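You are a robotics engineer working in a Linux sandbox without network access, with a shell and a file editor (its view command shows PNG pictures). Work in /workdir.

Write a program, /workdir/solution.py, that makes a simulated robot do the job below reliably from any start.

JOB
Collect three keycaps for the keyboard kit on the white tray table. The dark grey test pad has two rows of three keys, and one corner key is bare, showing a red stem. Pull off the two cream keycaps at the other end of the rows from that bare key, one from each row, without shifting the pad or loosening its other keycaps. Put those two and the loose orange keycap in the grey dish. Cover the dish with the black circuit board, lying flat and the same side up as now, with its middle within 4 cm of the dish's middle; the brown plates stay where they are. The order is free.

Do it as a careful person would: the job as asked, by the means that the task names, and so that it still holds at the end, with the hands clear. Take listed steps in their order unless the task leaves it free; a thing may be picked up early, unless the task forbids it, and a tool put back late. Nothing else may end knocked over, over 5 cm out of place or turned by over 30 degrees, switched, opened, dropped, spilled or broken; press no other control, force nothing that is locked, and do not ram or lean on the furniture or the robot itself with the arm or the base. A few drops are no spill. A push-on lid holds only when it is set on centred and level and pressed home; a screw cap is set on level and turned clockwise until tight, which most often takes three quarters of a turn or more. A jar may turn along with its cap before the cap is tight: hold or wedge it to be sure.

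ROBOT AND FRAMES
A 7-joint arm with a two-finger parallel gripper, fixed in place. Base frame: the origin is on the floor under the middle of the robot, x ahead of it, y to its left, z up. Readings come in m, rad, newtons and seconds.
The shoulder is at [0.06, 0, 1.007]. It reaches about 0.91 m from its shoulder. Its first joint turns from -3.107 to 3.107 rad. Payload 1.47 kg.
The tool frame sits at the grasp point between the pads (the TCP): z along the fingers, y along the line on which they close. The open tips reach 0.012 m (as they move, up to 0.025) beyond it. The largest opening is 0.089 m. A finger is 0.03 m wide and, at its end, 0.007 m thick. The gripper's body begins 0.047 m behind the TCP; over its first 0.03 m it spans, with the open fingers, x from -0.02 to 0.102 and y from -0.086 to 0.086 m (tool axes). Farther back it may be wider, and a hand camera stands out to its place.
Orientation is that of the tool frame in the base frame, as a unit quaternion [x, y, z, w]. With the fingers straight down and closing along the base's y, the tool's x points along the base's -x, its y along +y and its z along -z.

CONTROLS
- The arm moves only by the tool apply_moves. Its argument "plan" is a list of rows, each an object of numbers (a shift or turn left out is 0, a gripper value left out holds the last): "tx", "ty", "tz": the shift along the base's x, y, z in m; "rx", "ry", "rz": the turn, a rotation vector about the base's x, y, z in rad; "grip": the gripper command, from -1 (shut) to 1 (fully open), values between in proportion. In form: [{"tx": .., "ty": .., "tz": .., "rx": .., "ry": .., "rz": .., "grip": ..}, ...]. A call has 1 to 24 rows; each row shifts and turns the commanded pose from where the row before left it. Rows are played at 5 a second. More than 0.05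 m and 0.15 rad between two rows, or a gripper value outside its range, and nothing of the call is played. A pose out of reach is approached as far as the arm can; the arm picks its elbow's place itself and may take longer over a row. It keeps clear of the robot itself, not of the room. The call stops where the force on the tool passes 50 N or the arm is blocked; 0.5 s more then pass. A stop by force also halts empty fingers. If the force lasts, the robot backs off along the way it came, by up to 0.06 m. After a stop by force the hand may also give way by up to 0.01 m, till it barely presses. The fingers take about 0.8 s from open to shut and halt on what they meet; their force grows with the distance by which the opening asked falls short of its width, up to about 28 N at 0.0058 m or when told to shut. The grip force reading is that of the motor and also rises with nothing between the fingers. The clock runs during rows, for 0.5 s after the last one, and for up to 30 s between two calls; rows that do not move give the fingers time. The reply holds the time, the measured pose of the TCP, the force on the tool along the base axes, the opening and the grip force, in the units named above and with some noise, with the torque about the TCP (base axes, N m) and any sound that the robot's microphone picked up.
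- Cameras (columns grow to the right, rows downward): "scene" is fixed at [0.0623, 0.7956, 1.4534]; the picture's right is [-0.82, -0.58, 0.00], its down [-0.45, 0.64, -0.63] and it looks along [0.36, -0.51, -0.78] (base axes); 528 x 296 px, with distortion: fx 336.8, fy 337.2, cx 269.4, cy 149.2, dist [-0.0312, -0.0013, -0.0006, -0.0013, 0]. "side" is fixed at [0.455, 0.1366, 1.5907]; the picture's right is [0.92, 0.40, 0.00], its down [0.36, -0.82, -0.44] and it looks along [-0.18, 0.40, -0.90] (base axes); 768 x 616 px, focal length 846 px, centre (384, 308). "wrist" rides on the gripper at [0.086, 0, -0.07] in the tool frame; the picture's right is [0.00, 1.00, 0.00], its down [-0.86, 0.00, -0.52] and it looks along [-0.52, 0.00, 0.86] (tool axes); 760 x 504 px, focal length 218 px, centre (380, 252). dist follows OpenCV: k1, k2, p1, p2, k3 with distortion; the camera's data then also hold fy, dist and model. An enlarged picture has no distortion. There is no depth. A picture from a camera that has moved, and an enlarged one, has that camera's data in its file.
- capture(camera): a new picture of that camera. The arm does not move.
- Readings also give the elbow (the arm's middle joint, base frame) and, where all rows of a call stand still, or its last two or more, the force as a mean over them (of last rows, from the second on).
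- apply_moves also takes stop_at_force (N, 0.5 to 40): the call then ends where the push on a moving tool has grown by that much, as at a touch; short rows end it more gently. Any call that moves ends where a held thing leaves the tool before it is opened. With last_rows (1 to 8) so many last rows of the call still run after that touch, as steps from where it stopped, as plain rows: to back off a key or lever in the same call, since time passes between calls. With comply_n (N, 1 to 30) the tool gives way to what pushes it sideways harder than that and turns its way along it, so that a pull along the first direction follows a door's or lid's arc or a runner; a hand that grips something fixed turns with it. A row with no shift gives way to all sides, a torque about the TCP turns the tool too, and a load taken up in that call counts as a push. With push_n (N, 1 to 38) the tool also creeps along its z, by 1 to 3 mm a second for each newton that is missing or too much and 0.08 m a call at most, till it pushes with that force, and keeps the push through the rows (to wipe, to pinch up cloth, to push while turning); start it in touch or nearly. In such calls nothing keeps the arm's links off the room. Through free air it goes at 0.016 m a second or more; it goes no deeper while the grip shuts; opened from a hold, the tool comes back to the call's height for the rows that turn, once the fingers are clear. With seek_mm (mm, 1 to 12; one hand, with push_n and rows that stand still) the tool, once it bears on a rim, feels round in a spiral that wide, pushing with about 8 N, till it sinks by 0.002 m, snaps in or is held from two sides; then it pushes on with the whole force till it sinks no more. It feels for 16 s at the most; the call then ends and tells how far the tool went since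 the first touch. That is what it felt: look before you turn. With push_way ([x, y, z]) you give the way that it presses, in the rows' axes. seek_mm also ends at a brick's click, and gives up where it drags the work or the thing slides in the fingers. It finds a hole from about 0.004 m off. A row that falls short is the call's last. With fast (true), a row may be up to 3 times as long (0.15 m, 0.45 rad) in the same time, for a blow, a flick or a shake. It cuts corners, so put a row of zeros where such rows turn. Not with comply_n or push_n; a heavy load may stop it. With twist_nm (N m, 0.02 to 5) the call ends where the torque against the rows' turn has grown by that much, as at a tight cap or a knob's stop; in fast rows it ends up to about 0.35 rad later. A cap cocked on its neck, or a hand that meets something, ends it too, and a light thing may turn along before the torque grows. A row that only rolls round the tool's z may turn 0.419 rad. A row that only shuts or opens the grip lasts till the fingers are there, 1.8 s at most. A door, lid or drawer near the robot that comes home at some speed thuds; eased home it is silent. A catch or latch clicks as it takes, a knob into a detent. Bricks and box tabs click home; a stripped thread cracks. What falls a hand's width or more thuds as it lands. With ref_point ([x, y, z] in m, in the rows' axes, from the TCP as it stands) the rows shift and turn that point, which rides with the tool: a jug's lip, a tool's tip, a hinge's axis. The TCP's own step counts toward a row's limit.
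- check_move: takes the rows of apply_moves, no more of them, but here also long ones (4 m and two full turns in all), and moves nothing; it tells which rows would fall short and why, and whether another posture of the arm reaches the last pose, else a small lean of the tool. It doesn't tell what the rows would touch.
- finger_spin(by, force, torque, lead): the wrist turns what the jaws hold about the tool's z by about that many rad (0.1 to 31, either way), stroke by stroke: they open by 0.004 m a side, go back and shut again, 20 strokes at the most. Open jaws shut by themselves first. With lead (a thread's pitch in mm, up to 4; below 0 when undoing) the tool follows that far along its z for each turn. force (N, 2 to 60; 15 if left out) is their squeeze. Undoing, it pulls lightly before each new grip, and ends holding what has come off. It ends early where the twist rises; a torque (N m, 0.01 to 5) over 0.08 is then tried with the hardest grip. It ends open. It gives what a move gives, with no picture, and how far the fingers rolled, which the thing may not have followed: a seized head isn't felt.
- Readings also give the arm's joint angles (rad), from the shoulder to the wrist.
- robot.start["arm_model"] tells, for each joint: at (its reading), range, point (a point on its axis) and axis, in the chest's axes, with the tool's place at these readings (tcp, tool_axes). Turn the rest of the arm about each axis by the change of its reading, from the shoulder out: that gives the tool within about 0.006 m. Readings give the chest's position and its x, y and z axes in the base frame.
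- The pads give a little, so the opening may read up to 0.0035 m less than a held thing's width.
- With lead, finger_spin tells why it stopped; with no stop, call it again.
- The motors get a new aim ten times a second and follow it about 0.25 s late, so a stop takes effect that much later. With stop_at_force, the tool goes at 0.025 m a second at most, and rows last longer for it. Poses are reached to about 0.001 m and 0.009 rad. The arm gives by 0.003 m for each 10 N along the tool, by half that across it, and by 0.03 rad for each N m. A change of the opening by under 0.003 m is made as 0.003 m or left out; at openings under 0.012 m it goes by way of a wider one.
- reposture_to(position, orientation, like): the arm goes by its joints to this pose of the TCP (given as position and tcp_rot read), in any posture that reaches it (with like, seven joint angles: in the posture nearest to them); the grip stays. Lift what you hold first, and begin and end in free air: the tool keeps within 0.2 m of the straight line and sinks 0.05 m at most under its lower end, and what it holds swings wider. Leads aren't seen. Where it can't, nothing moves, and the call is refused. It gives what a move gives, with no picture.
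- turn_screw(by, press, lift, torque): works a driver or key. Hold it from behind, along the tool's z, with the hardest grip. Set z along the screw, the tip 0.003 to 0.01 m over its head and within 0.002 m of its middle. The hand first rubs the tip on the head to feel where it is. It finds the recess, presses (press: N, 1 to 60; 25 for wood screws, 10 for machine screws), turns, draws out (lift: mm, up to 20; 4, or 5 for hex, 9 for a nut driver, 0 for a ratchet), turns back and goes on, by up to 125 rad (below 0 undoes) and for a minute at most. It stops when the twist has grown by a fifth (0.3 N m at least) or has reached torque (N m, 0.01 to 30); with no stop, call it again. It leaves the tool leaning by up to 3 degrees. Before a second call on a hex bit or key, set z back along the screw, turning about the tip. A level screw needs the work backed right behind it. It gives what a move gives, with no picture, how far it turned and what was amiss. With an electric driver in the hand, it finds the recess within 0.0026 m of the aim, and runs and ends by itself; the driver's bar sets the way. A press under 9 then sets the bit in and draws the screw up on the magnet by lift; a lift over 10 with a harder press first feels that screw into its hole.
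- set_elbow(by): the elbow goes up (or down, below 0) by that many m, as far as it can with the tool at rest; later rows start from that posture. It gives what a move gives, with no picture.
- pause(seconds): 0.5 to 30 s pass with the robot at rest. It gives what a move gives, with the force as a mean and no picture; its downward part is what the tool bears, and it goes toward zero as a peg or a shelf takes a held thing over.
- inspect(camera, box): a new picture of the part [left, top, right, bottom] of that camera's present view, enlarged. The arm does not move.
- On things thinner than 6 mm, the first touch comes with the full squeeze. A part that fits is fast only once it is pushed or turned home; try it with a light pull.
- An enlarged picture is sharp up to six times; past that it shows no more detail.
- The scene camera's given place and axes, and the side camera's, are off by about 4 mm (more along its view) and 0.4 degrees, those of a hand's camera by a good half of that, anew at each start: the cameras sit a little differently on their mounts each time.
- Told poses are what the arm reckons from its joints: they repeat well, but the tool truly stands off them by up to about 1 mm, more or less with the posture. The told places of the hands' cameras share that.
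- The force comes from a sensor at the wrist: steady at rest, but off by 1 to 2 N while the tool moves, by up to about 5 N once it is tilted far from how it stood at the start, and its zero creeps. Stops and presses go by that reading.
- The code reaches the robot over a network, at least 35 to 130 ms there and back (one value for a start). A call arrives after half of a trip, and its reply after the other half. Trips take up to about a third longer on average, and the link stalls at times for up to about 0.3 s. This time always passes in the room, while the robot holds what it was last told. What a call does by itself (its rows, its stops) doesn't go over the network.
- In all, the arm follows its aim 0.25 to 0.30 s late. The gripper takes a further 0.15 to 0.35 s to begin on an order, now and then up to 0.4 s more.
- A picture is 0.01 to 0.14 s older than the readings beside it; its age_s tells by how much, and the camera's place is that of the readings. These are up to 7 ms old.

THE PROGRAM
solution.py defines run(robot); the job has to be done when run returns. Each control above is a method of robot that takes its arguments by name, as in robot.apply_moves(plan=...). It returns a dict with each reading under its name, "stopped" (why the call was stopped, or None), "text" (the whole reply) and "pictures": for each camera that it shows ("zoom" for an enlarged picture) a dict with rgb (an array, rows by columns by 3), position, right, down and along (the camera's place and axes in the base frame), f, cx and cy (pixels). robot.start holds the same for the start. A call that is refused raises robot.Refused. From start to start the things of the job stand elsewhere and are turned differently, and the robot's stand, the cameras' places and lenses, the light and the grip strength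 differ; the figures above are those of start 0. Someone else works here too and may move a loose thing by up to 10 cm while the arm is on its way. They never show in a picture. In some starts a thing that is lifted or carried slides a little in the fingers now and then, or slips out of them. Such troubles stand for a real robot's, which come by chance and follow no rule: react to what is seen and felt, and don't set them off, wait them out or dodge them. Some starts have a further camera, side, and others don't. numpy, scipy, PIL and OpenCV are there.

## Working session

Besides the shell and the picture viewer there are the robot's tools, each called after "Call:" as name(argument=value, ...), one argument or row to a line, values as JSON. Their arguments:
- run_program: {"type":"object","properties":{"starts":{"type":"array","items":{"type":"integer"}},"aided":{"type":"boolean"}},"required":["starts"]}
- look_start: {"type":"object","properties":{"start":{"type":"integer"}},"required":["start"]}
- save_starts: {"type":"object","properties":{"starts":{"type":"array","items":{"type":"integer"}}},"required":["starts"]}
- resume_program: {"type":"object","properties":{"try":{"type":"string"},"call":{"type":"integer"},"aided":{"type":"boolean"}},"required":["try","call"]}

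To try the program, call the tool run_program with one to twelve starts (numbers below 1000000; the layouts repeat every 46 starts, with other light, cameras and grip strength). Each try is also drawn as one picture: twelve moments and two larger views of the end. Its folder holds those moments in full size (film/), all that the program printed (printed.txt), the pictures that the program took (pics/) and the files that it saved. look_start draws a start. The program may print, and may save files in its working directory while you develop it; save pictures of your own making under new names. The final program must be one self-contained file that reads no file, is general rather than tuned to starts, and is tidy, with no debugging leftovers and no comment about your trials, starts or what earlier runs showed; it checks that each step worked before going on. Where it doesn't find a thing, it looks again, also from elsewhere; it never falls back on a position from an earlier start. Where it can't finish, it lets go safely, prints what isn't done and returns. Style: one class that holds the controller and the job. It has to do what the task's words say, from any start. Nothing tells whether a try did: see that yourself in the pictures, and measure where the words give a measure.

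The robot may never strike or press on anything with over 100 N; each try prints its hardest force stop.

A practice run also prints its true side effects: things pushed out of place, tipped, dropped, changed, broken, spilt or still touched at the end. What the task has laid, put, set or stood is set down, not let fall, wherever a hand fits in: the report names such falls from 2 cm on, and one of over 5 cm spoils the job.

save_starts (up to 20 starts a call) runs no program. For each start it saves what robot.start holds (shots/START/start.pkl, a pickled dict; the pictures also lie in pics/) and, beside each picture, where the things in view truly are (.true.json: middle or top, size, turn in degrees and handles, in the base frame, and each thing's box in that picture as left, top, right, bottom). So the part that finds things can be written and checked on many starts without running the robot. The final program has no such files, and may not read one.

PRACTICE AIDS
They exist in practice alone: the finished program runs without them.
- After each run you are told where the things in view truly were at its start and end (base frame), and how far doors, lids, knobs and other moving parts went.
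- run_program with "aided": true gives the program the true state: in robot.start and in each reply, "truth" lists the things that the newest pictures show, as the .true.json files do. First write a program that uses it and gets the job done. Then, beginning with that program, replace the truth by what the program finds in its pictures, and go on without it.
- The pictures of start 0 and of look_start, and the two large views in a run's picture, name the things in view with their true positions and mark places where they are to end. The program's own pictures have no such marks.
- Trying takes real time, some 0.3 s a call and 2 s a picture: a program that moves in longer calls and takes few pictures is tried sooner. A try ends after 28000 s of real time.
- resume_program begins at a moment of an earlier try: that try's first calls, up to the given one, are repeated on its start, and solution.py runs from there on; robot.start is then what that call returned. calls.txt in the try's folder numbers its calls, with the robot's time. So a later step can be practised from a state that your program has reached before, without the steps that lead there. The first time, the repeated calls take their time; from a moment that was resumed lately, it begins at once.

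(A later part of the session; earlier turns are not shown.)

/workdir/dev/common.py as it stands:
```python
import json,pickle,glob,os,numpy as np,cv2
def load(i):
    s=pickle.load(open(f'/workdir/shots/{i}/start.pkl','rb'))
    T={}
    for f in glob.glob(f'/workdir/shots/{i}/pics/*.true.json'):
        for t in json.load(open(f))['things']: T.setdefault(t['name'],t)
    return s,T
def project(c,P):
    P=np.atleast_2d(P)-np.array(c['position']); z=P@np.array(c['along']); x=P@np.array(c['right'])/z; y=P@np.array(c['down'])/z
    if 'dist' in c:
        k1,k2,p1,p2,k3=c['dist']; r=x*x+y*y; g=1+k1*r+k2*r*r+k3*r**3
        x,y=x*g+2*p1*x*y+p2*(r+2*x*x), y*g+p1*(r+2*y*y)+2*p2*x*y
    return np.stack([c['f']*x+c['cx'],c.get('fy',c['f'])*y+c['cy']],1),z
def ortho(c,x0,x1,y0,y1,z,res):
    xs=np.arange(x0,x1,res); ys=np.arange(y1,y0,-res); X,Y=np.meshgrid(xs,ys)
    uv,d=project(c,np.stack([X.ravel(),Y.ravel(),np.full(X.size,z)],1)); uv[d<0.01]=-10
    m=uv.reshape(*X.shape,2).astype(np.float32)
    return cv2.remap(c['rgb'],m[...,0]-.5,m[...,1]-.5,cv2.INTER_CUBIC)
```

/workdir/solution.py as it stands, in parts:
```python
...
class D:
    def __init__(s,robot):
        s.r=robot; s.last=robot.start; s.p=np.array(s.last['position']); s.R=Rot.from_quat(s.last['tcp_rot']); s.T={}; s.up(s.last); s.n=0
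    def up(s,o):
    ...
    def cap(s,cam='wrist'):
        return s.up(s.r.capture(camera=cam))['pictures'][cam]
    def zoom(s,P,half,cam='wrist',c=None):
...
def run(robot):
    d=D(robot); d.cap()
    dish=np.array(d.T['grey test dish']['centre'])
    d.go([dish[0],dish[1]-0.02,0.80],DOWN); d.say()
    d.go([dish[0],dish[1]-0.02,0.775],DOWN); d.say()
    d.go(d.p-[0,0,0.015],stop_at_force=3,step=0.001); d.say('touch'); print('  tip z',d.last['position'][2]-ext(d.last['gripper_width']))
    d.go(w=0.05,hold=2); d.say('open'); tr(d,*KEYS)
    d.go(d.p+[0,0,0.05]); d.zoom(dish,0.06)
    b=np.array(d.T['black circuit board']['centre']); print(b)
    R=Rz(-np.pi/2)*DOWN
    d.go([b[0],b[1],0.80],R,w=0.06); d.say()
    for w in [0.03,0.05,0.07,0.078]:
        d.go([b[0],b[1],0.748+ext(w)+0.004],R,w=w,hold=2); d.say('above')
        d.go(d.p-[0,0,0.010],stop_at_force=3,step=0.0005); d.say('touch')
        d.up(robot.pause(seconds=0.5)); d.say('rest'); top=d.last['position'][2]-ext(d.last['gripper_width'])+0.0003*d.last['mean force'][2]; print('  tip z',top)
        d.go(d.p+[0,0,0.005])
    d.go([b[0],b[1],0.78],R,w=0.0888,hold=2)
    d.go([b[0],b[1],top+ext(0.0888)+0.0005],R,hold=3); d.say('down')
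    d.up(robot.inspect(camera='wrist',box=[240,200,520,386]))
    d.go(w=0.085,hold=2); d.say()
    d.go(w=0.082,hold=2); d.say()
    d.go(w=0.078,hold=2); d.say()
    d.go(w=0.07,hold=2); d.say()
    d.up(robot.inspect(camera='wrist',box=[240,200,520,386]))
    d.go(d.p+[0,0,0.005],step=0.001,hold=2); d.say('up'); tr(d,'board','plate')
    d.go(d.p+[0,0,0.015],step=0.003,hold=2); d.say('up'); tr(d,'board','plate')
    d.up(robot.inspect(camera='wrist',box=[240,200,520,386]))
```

View /workdir/dev/m.png

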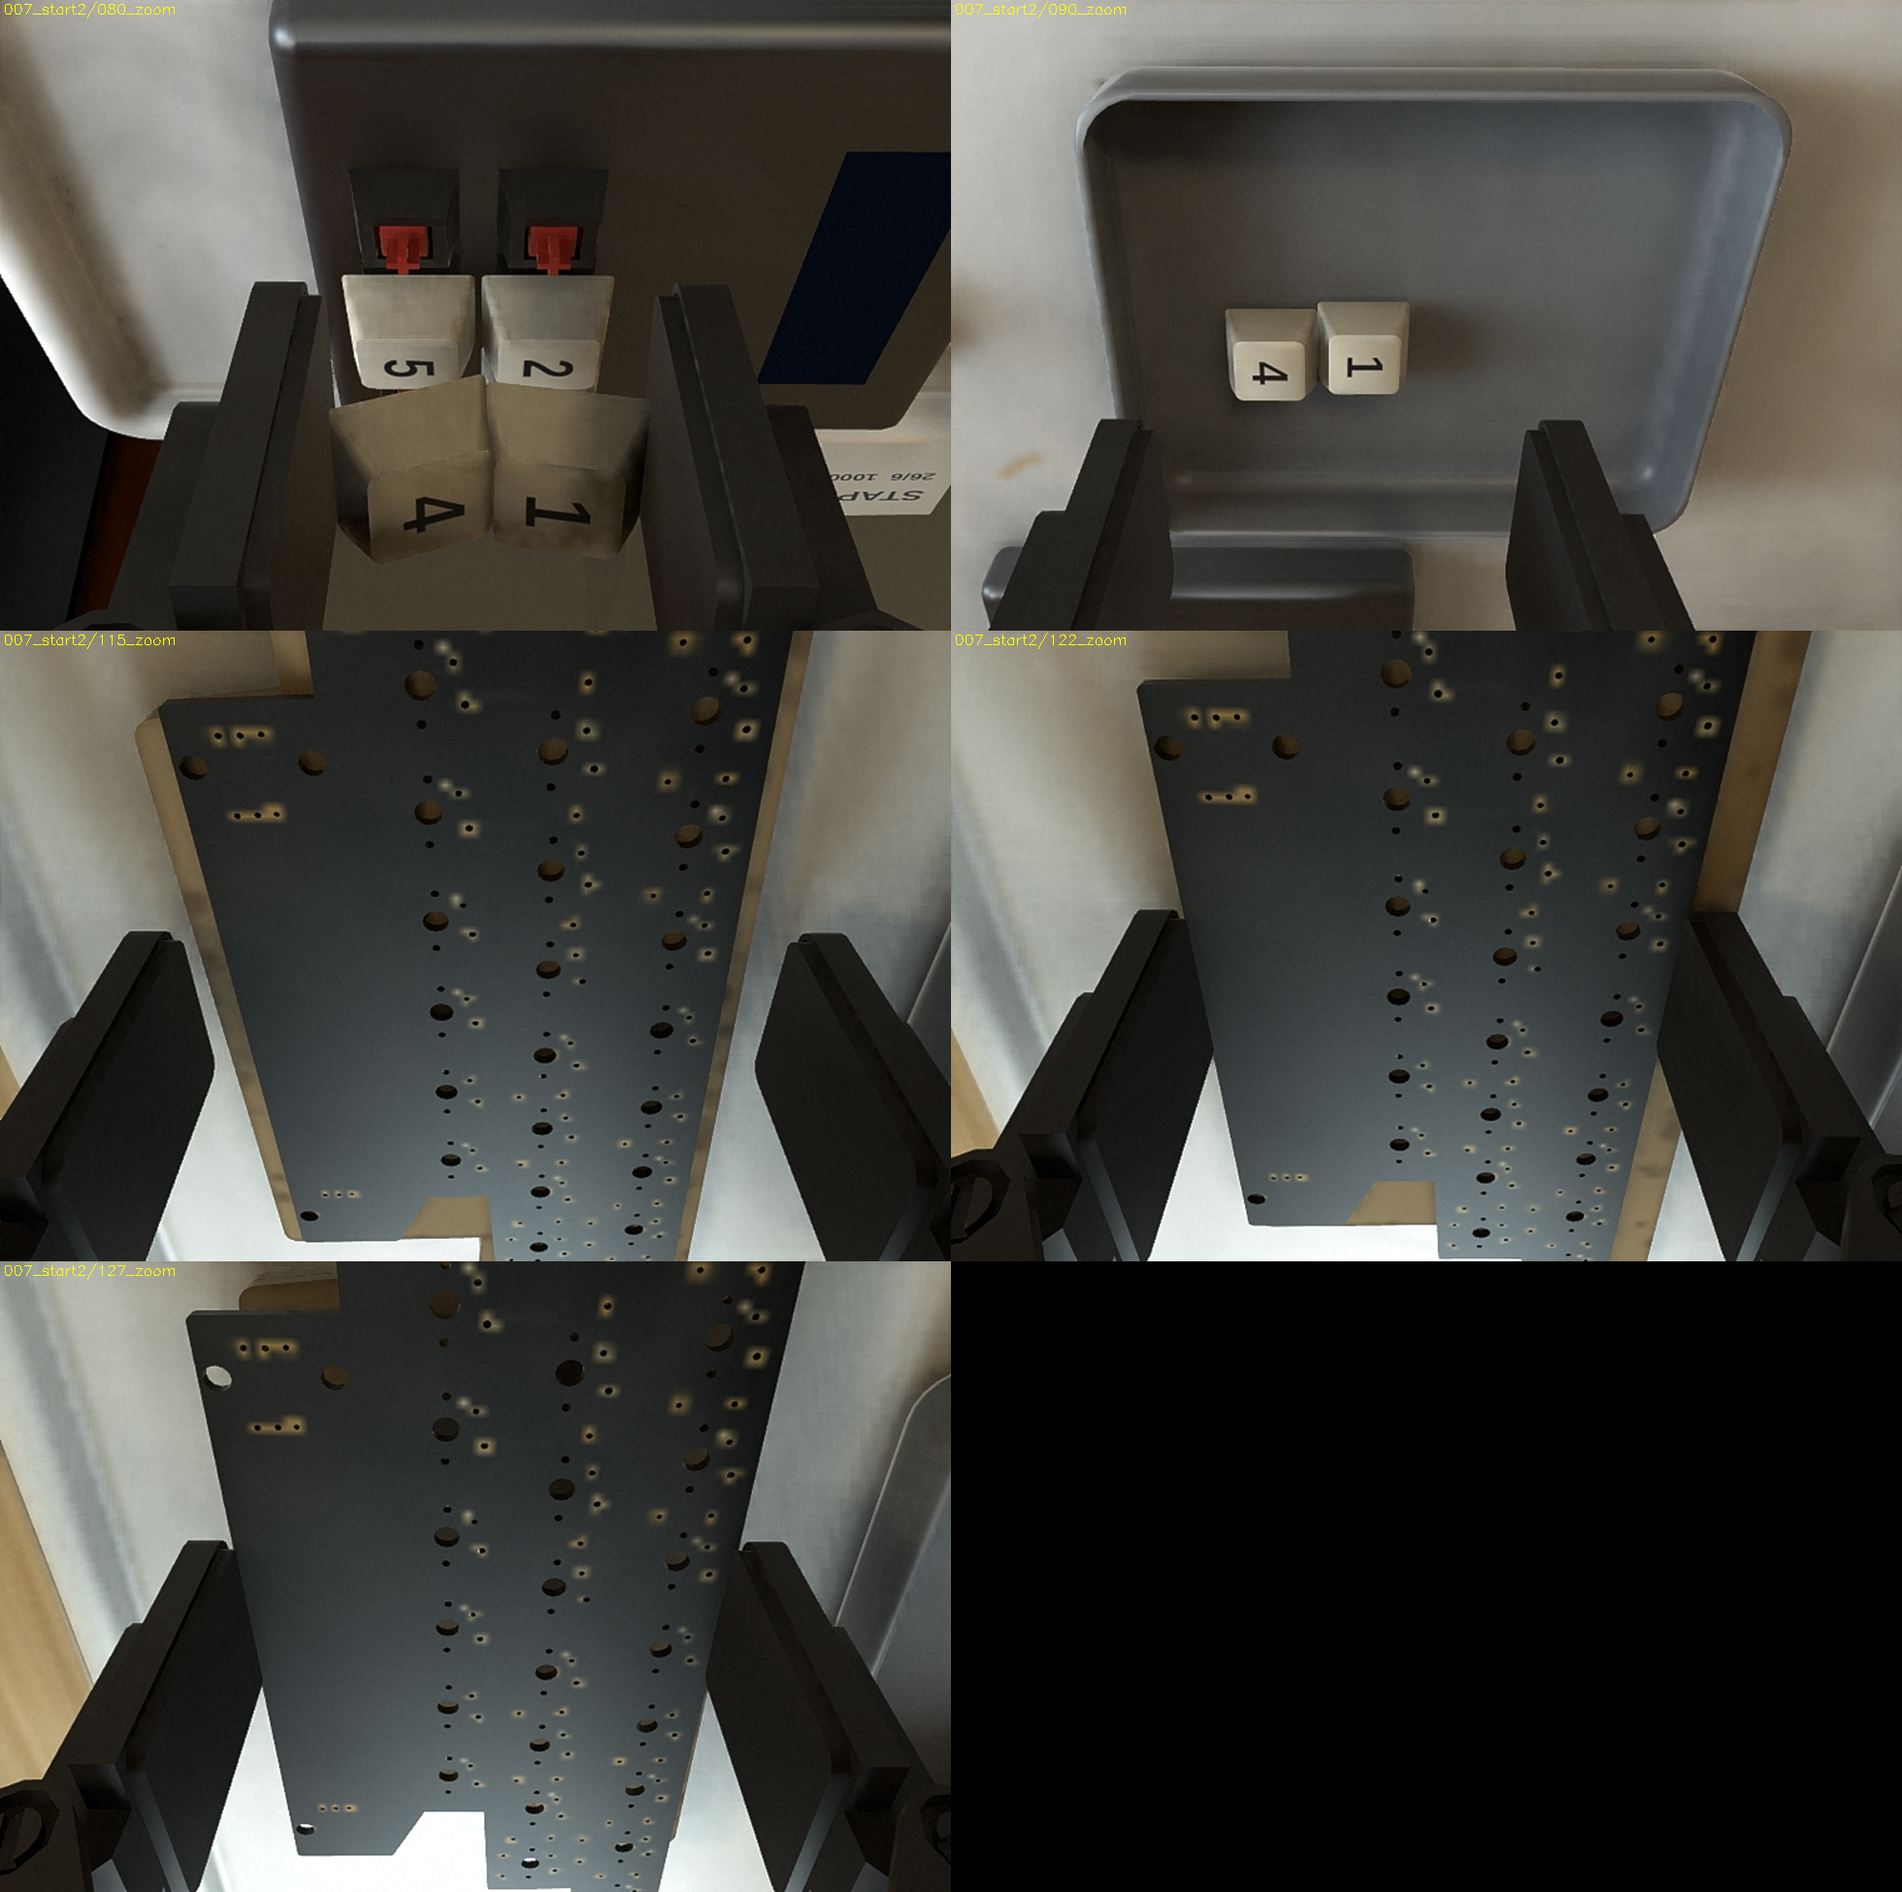

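```bash
cd /workdir; cat >> dev/common.py <<'EOF'
def pic(path):
    c=json.load(open(path+'.json')); c={k:(np.array(v) if isinstance(v,list) else v) for k,v in c.items()}
    c['rgb']=cv2.imread(path+'.png')[:,:,::-1].copy(); return c
EOF
python3 - <<'EOF'
import sys; sys.path.insert(0,'dev')
from common import *
c=pic('runs/004_start2/pics/019_zoom')
res=0.0002; x0,x1,y0,y1=0.225,0.35,0.41,0.63
o=ortho(c,x0,x1,y0,y1,0.7476,res)
m=(cv2.GaussianBlur(o[:,:,0],(0,0),1)<62).astype(np.uint8); m=cv2.morphologyEx(m,cv2.MORPH_CLOSE,np.ones((9,9),np.uint8))
cs,_=cv2.findContours(m,cv2.RETR_EXTERNAL,cv2.CHAIN_APPROX_NONE); k=max(cs,key=cv2.contourArea)
p=cv2.approxPolyDP(k,6,True)[:,0].astype(float)
W=np.c_[x0+p[:,0]*res,y1-p[:,1]*res]
K=np.c_[x0+k[:,0,0]*res,y1-k[:,0,1]*res]
r=K[(K[:,0]>0.318)&(abs(K[:,1]-0.518)<0.08)]; a=np.polyfit(r[:,1],r[:,0],1); print('right edge slope deg',np.degrees(a[0]),np.polyval(a,0.518))
l=K[(K[:,0]<0.256)&(abs(K[:,1]-0.525)<0.04)]; b=np.polyfit(l[:,1],l[:,0],1); print('left edge slope',np.degrees(b[0]),np.polyval(b,0.518))
ax=np.array([a[0],1]); ax/=np.linalg.norm(ax); ay=np.array([-ax[1],ax[0]])
Q=np.c_[K@ax,K@ay]; mid=(Q.max(0)+Q.min(0))/2; print('size',Q.max(0)-Q.min(0),'mid',mid[0]*ax+mid[1]*ay)
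print(np.round((np.c_[W@ax,W@ay]-mid)*1000,1).tolist())
M=cv2.moments(k); com=np.array([x0+M['m10']/M['m00']*res,y1-M['m01']/M['m00']*res]); print('com',(np.array([com@ax,com@ay])-mid)*1000)
o=o[:,:,::-1].copy(); cv2.polylines(o,[p.astype(np.int32)],True,(0,255,0),1)
cv2.imwrite('dev/m.png',np.rot90(o))
EOF
```

```text
right edge slope deg -2.125081401416043 0.3244852089667326
left edge slope -2.0359108198533944 0.24868528676429238
size [0.18695305 0.07715721] mid [0.28704048 0.51917027]
[[93.3, -36.6], [91.6, -8.8], [91.3, -10.8], [89.1, -10.5], [87.5, -0.6], [80.3, 0.7], [79.8, 18.3], [53.8, 19.1], [54.1, 22.5], [51.5, 23.1], [50.5, 38.4], [-65.6, 38.5], [-66.5, 19.5], [-51.6, 12.0], [-51.8, 0.8], [-79.4, -0.6], [-79.5, -18.4], [-93.4, -20.1], [-92.8, -37.1], [-0.2, -38.6], [2.2, -37.3]]
com [ 2.84671798 -3.22930877]
```

View /workdir/dev/m.png

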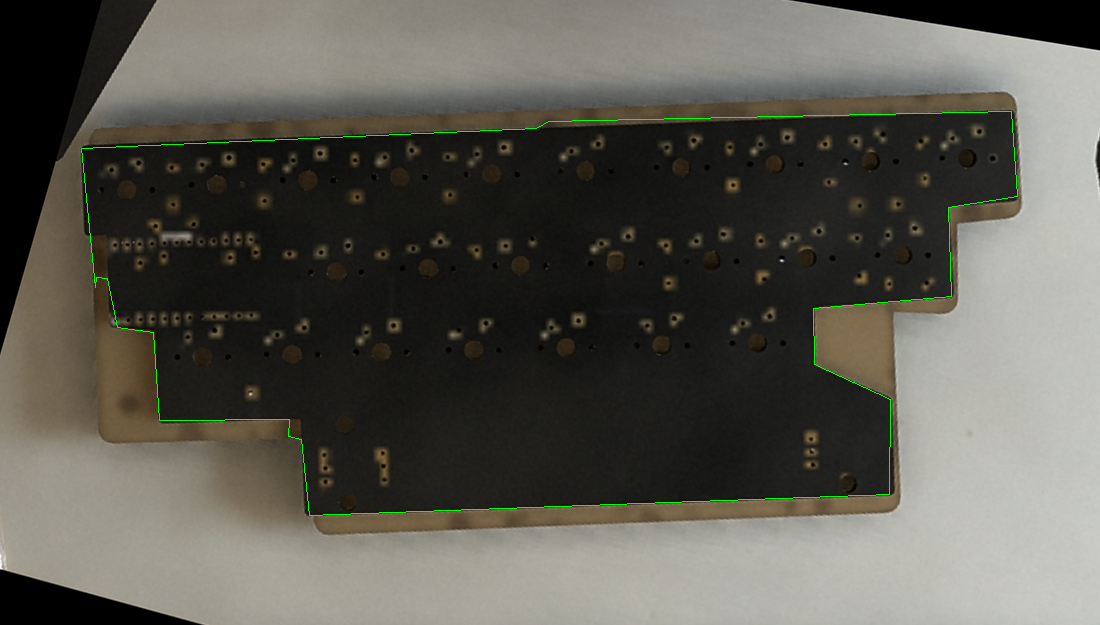

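```bash
cd /workdir; cat > dev/collect.py <<'EOF'
import numpy as np, cv2, pickle
from scipy.spatial.transform import Rotation as Rot
DOWN=Rot.from_quat([0,1,0,0])
def wrap(a): return (a+np.pi)%(2*np.pi)-np.pi
def tool(yaw): return Rot.from_rotvec([0,0,yaw])*DOWN
class C:
    def __init__(s,robot):
        s.robot=robot; s.now=robot.start; s.p=np.array(s.now['position']); s.R=Rot.from_quat(s.now['tcp_rot']); s.T={}; s.data={}; s.note(s.now)
    def note(s,o):
        s.now=o
        for t in o.get('truth',[]):
            old=s.T.get(t['name'])
            if old and 'centre' in t and t['name'] in ('orange keycap','grey test dish','black circuit board','six-key test pad') and np.linalg.norm(np.subtract(old['centre'],t['centre']))>0.004: print('MOVED',o['clock'],t['name'],old['centre'],t['centre'],t.get('yaw'),o['position'])
            s.T[t['name']]=t
        return o
    def inreach(s,p):
        p=np.array(p,float); S=np.array([0.06,0]); r=np.sqrt(0.635**2-(p[2]+0.247-1.007)**2)+0.076; d=p[:2]-S; n=np.linalg.norm(d)
        if n>r: p[:2]=S+d*r/n
        return p
    def move(s,p,R):
        p=np.array(p,float); az=lambda q:np.arctan2(q[1],q[0]-0.06)
        rel=R*s.R.inv(); x=rel.apply([1,0,0]); dy=np.arctan2(x[1],x[0]); j=s.now['joint angles'][6]+wrap(az(p)-az(s.p))
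        dy=min((dy+k*2*np.pi for k in (-1,0,1)),key=lambda a:abs(a)+100*max(0,abs(j-a)-2.95))
        tilt=(Rot.from_rotvec([0,0,-dy])*rel).as_rotvec()
        n=max(1,int(np.ceil(max(np.linalg.norm(p-s.p)/0.04,(abs(dy)+np.linalg.norm(tilt))/0.14))))
        Rs=[Rot.from_rotvec([0,0,dy*i/n])*Rot.from_rotvec(tilt*i/n) for i in range(n+1)]
        rows=[dict(zip(['tx','ty','tz','rx','ry','rz'],map(float,np.r_[(p-s.p)/n,(b*a.inv()).as_rotvec()]))) for a,b in zip(Rs,Rs[1:])]+[{'tx':0.0}]
        for i in range(0,len(rows),24): o=s.note(s.robot.apply_moves(plan=rows[i:i+24]))
        s.p,s.R=p,R; e=np.linalg.norm(p-o['position']); a=(R*Rot.from_quat(o['tcp_rot']).inv()).magnitude()
        print('move',np.round(p,3),'err %.4f %.4f'%(e,a),'j',o['joint angles'],'pred %.2f'%(j-dy))
        if e>0.004 or a>0.03: print(o['text']); s.p=np.array(o['position']); s.R=Rot.from_quat(o['tcp_rot'])
    def shot(s,name,P=None,half=None):
        if P is None: o=s.note(s.robot.capture(camera='wrist')); c=o['pictures']['wrist']
        else:
            R=Rot.from_quat(s.now['tcp_rot']); pos=np.array(s.now['position'])+R.apply([0.086,0,-0.071]); A=R.apply([[0,1,0],[-0.856,0,-0.517],[-0.517,0,0.856]])
            a=np.linspace(0,2*np.pi,16); Q=(np.array(P)+half*np.c_[np.cos(a),np.sin(a),0*a]-pos)@A.T; uv=218.5*Q[:,:2]/Q[:,2:]+[380,252]
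            lo=np.clip(uv.min(0),0,[760,504]); hi=np.clip(uv.max(0),0,[760,504])
            o=s.note(s.robot.inspect(camera='wrist',box=[int(lo[0]),int(lo[1]),int(hi[0]),int(hi[1])])); c=o['pictures']['zoom']
        s.data[name]=dict(c,tcp=np.array(o['position']),rot=np.array(o['tcp_rot']),truth={k:dict(v) for k,v in s.T.items()})
def run(robot):
    c=C(robot); b=np.array(c.T['black circuit board']['centre'])
    c.move(c.inreach([b[0]+0.09,b[1]-0.08,0.99]),tool(0)); c.shot('survey0')
    c.move(c.inreach([b[0]+0.15,b[1]-0.08,0.94]),tool(0)); c.shot('survey1')
    pad=c.T['six-key test pad']; yaw=np.radians(pad['yaw']); k=(np.array(c.T['keycap four']['centre'])+c.T['keycap one']['centre'])/2+[0.019*np.cos(yaw),0.019*np.sin(yaw),0.004]
    sg=1 if wrap(yaw)>1 else -1
    c.move(c.inreach(k+[0,0,0.12]),tool(yaw+sg*np.pi)); c.shot('keys0',k,0.055)
    for i,a in enumerate([np.pi,np.pi/2,0]):
        c.move(c.inreach(k+[0,0,0.06]),tool(yaw+sg*a)); c.shot('keys%d'%(i+1),k,0.045)
    c.move(c.inreach(k+[0,0,0.1]),tool(0))
    o=np.array(c.T['orange keycap']['centre'])
    c.move(c.inreach(o+[0,0,0.12]),tool(0)); c.shot('orange0',o,0.09)
    o=np.array(c.T['orange keycap']['centre'])
    c.move(c.inreach(o+[0.04,0,0.055]),tool(0)); c.shot('orange1',o,0.05)
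    d=np.array(c.T['grey test dish']['centre'])
    c.move(c.inreach(d+[0.04,0,0.11]),tool(0)); c.shot('dish0',d,0.1)
    b=np.array(c.T['black circuit board']['centre'])
    c.move(c.inreach(b+[0,0,0.12]),tool(-np.pi/2)); c.shot('board0',b,0.115); c.shot('wide')
    c.move(c.inreach(b+[0,0,0.04]),tool(-np.pi/2)); c.shot('board1',b,0.065)
    pickle.dump(c.data,open('data.pkl','wb'))
EOF
cp dev/collect.py solution.py
```

```text
(no output)
```

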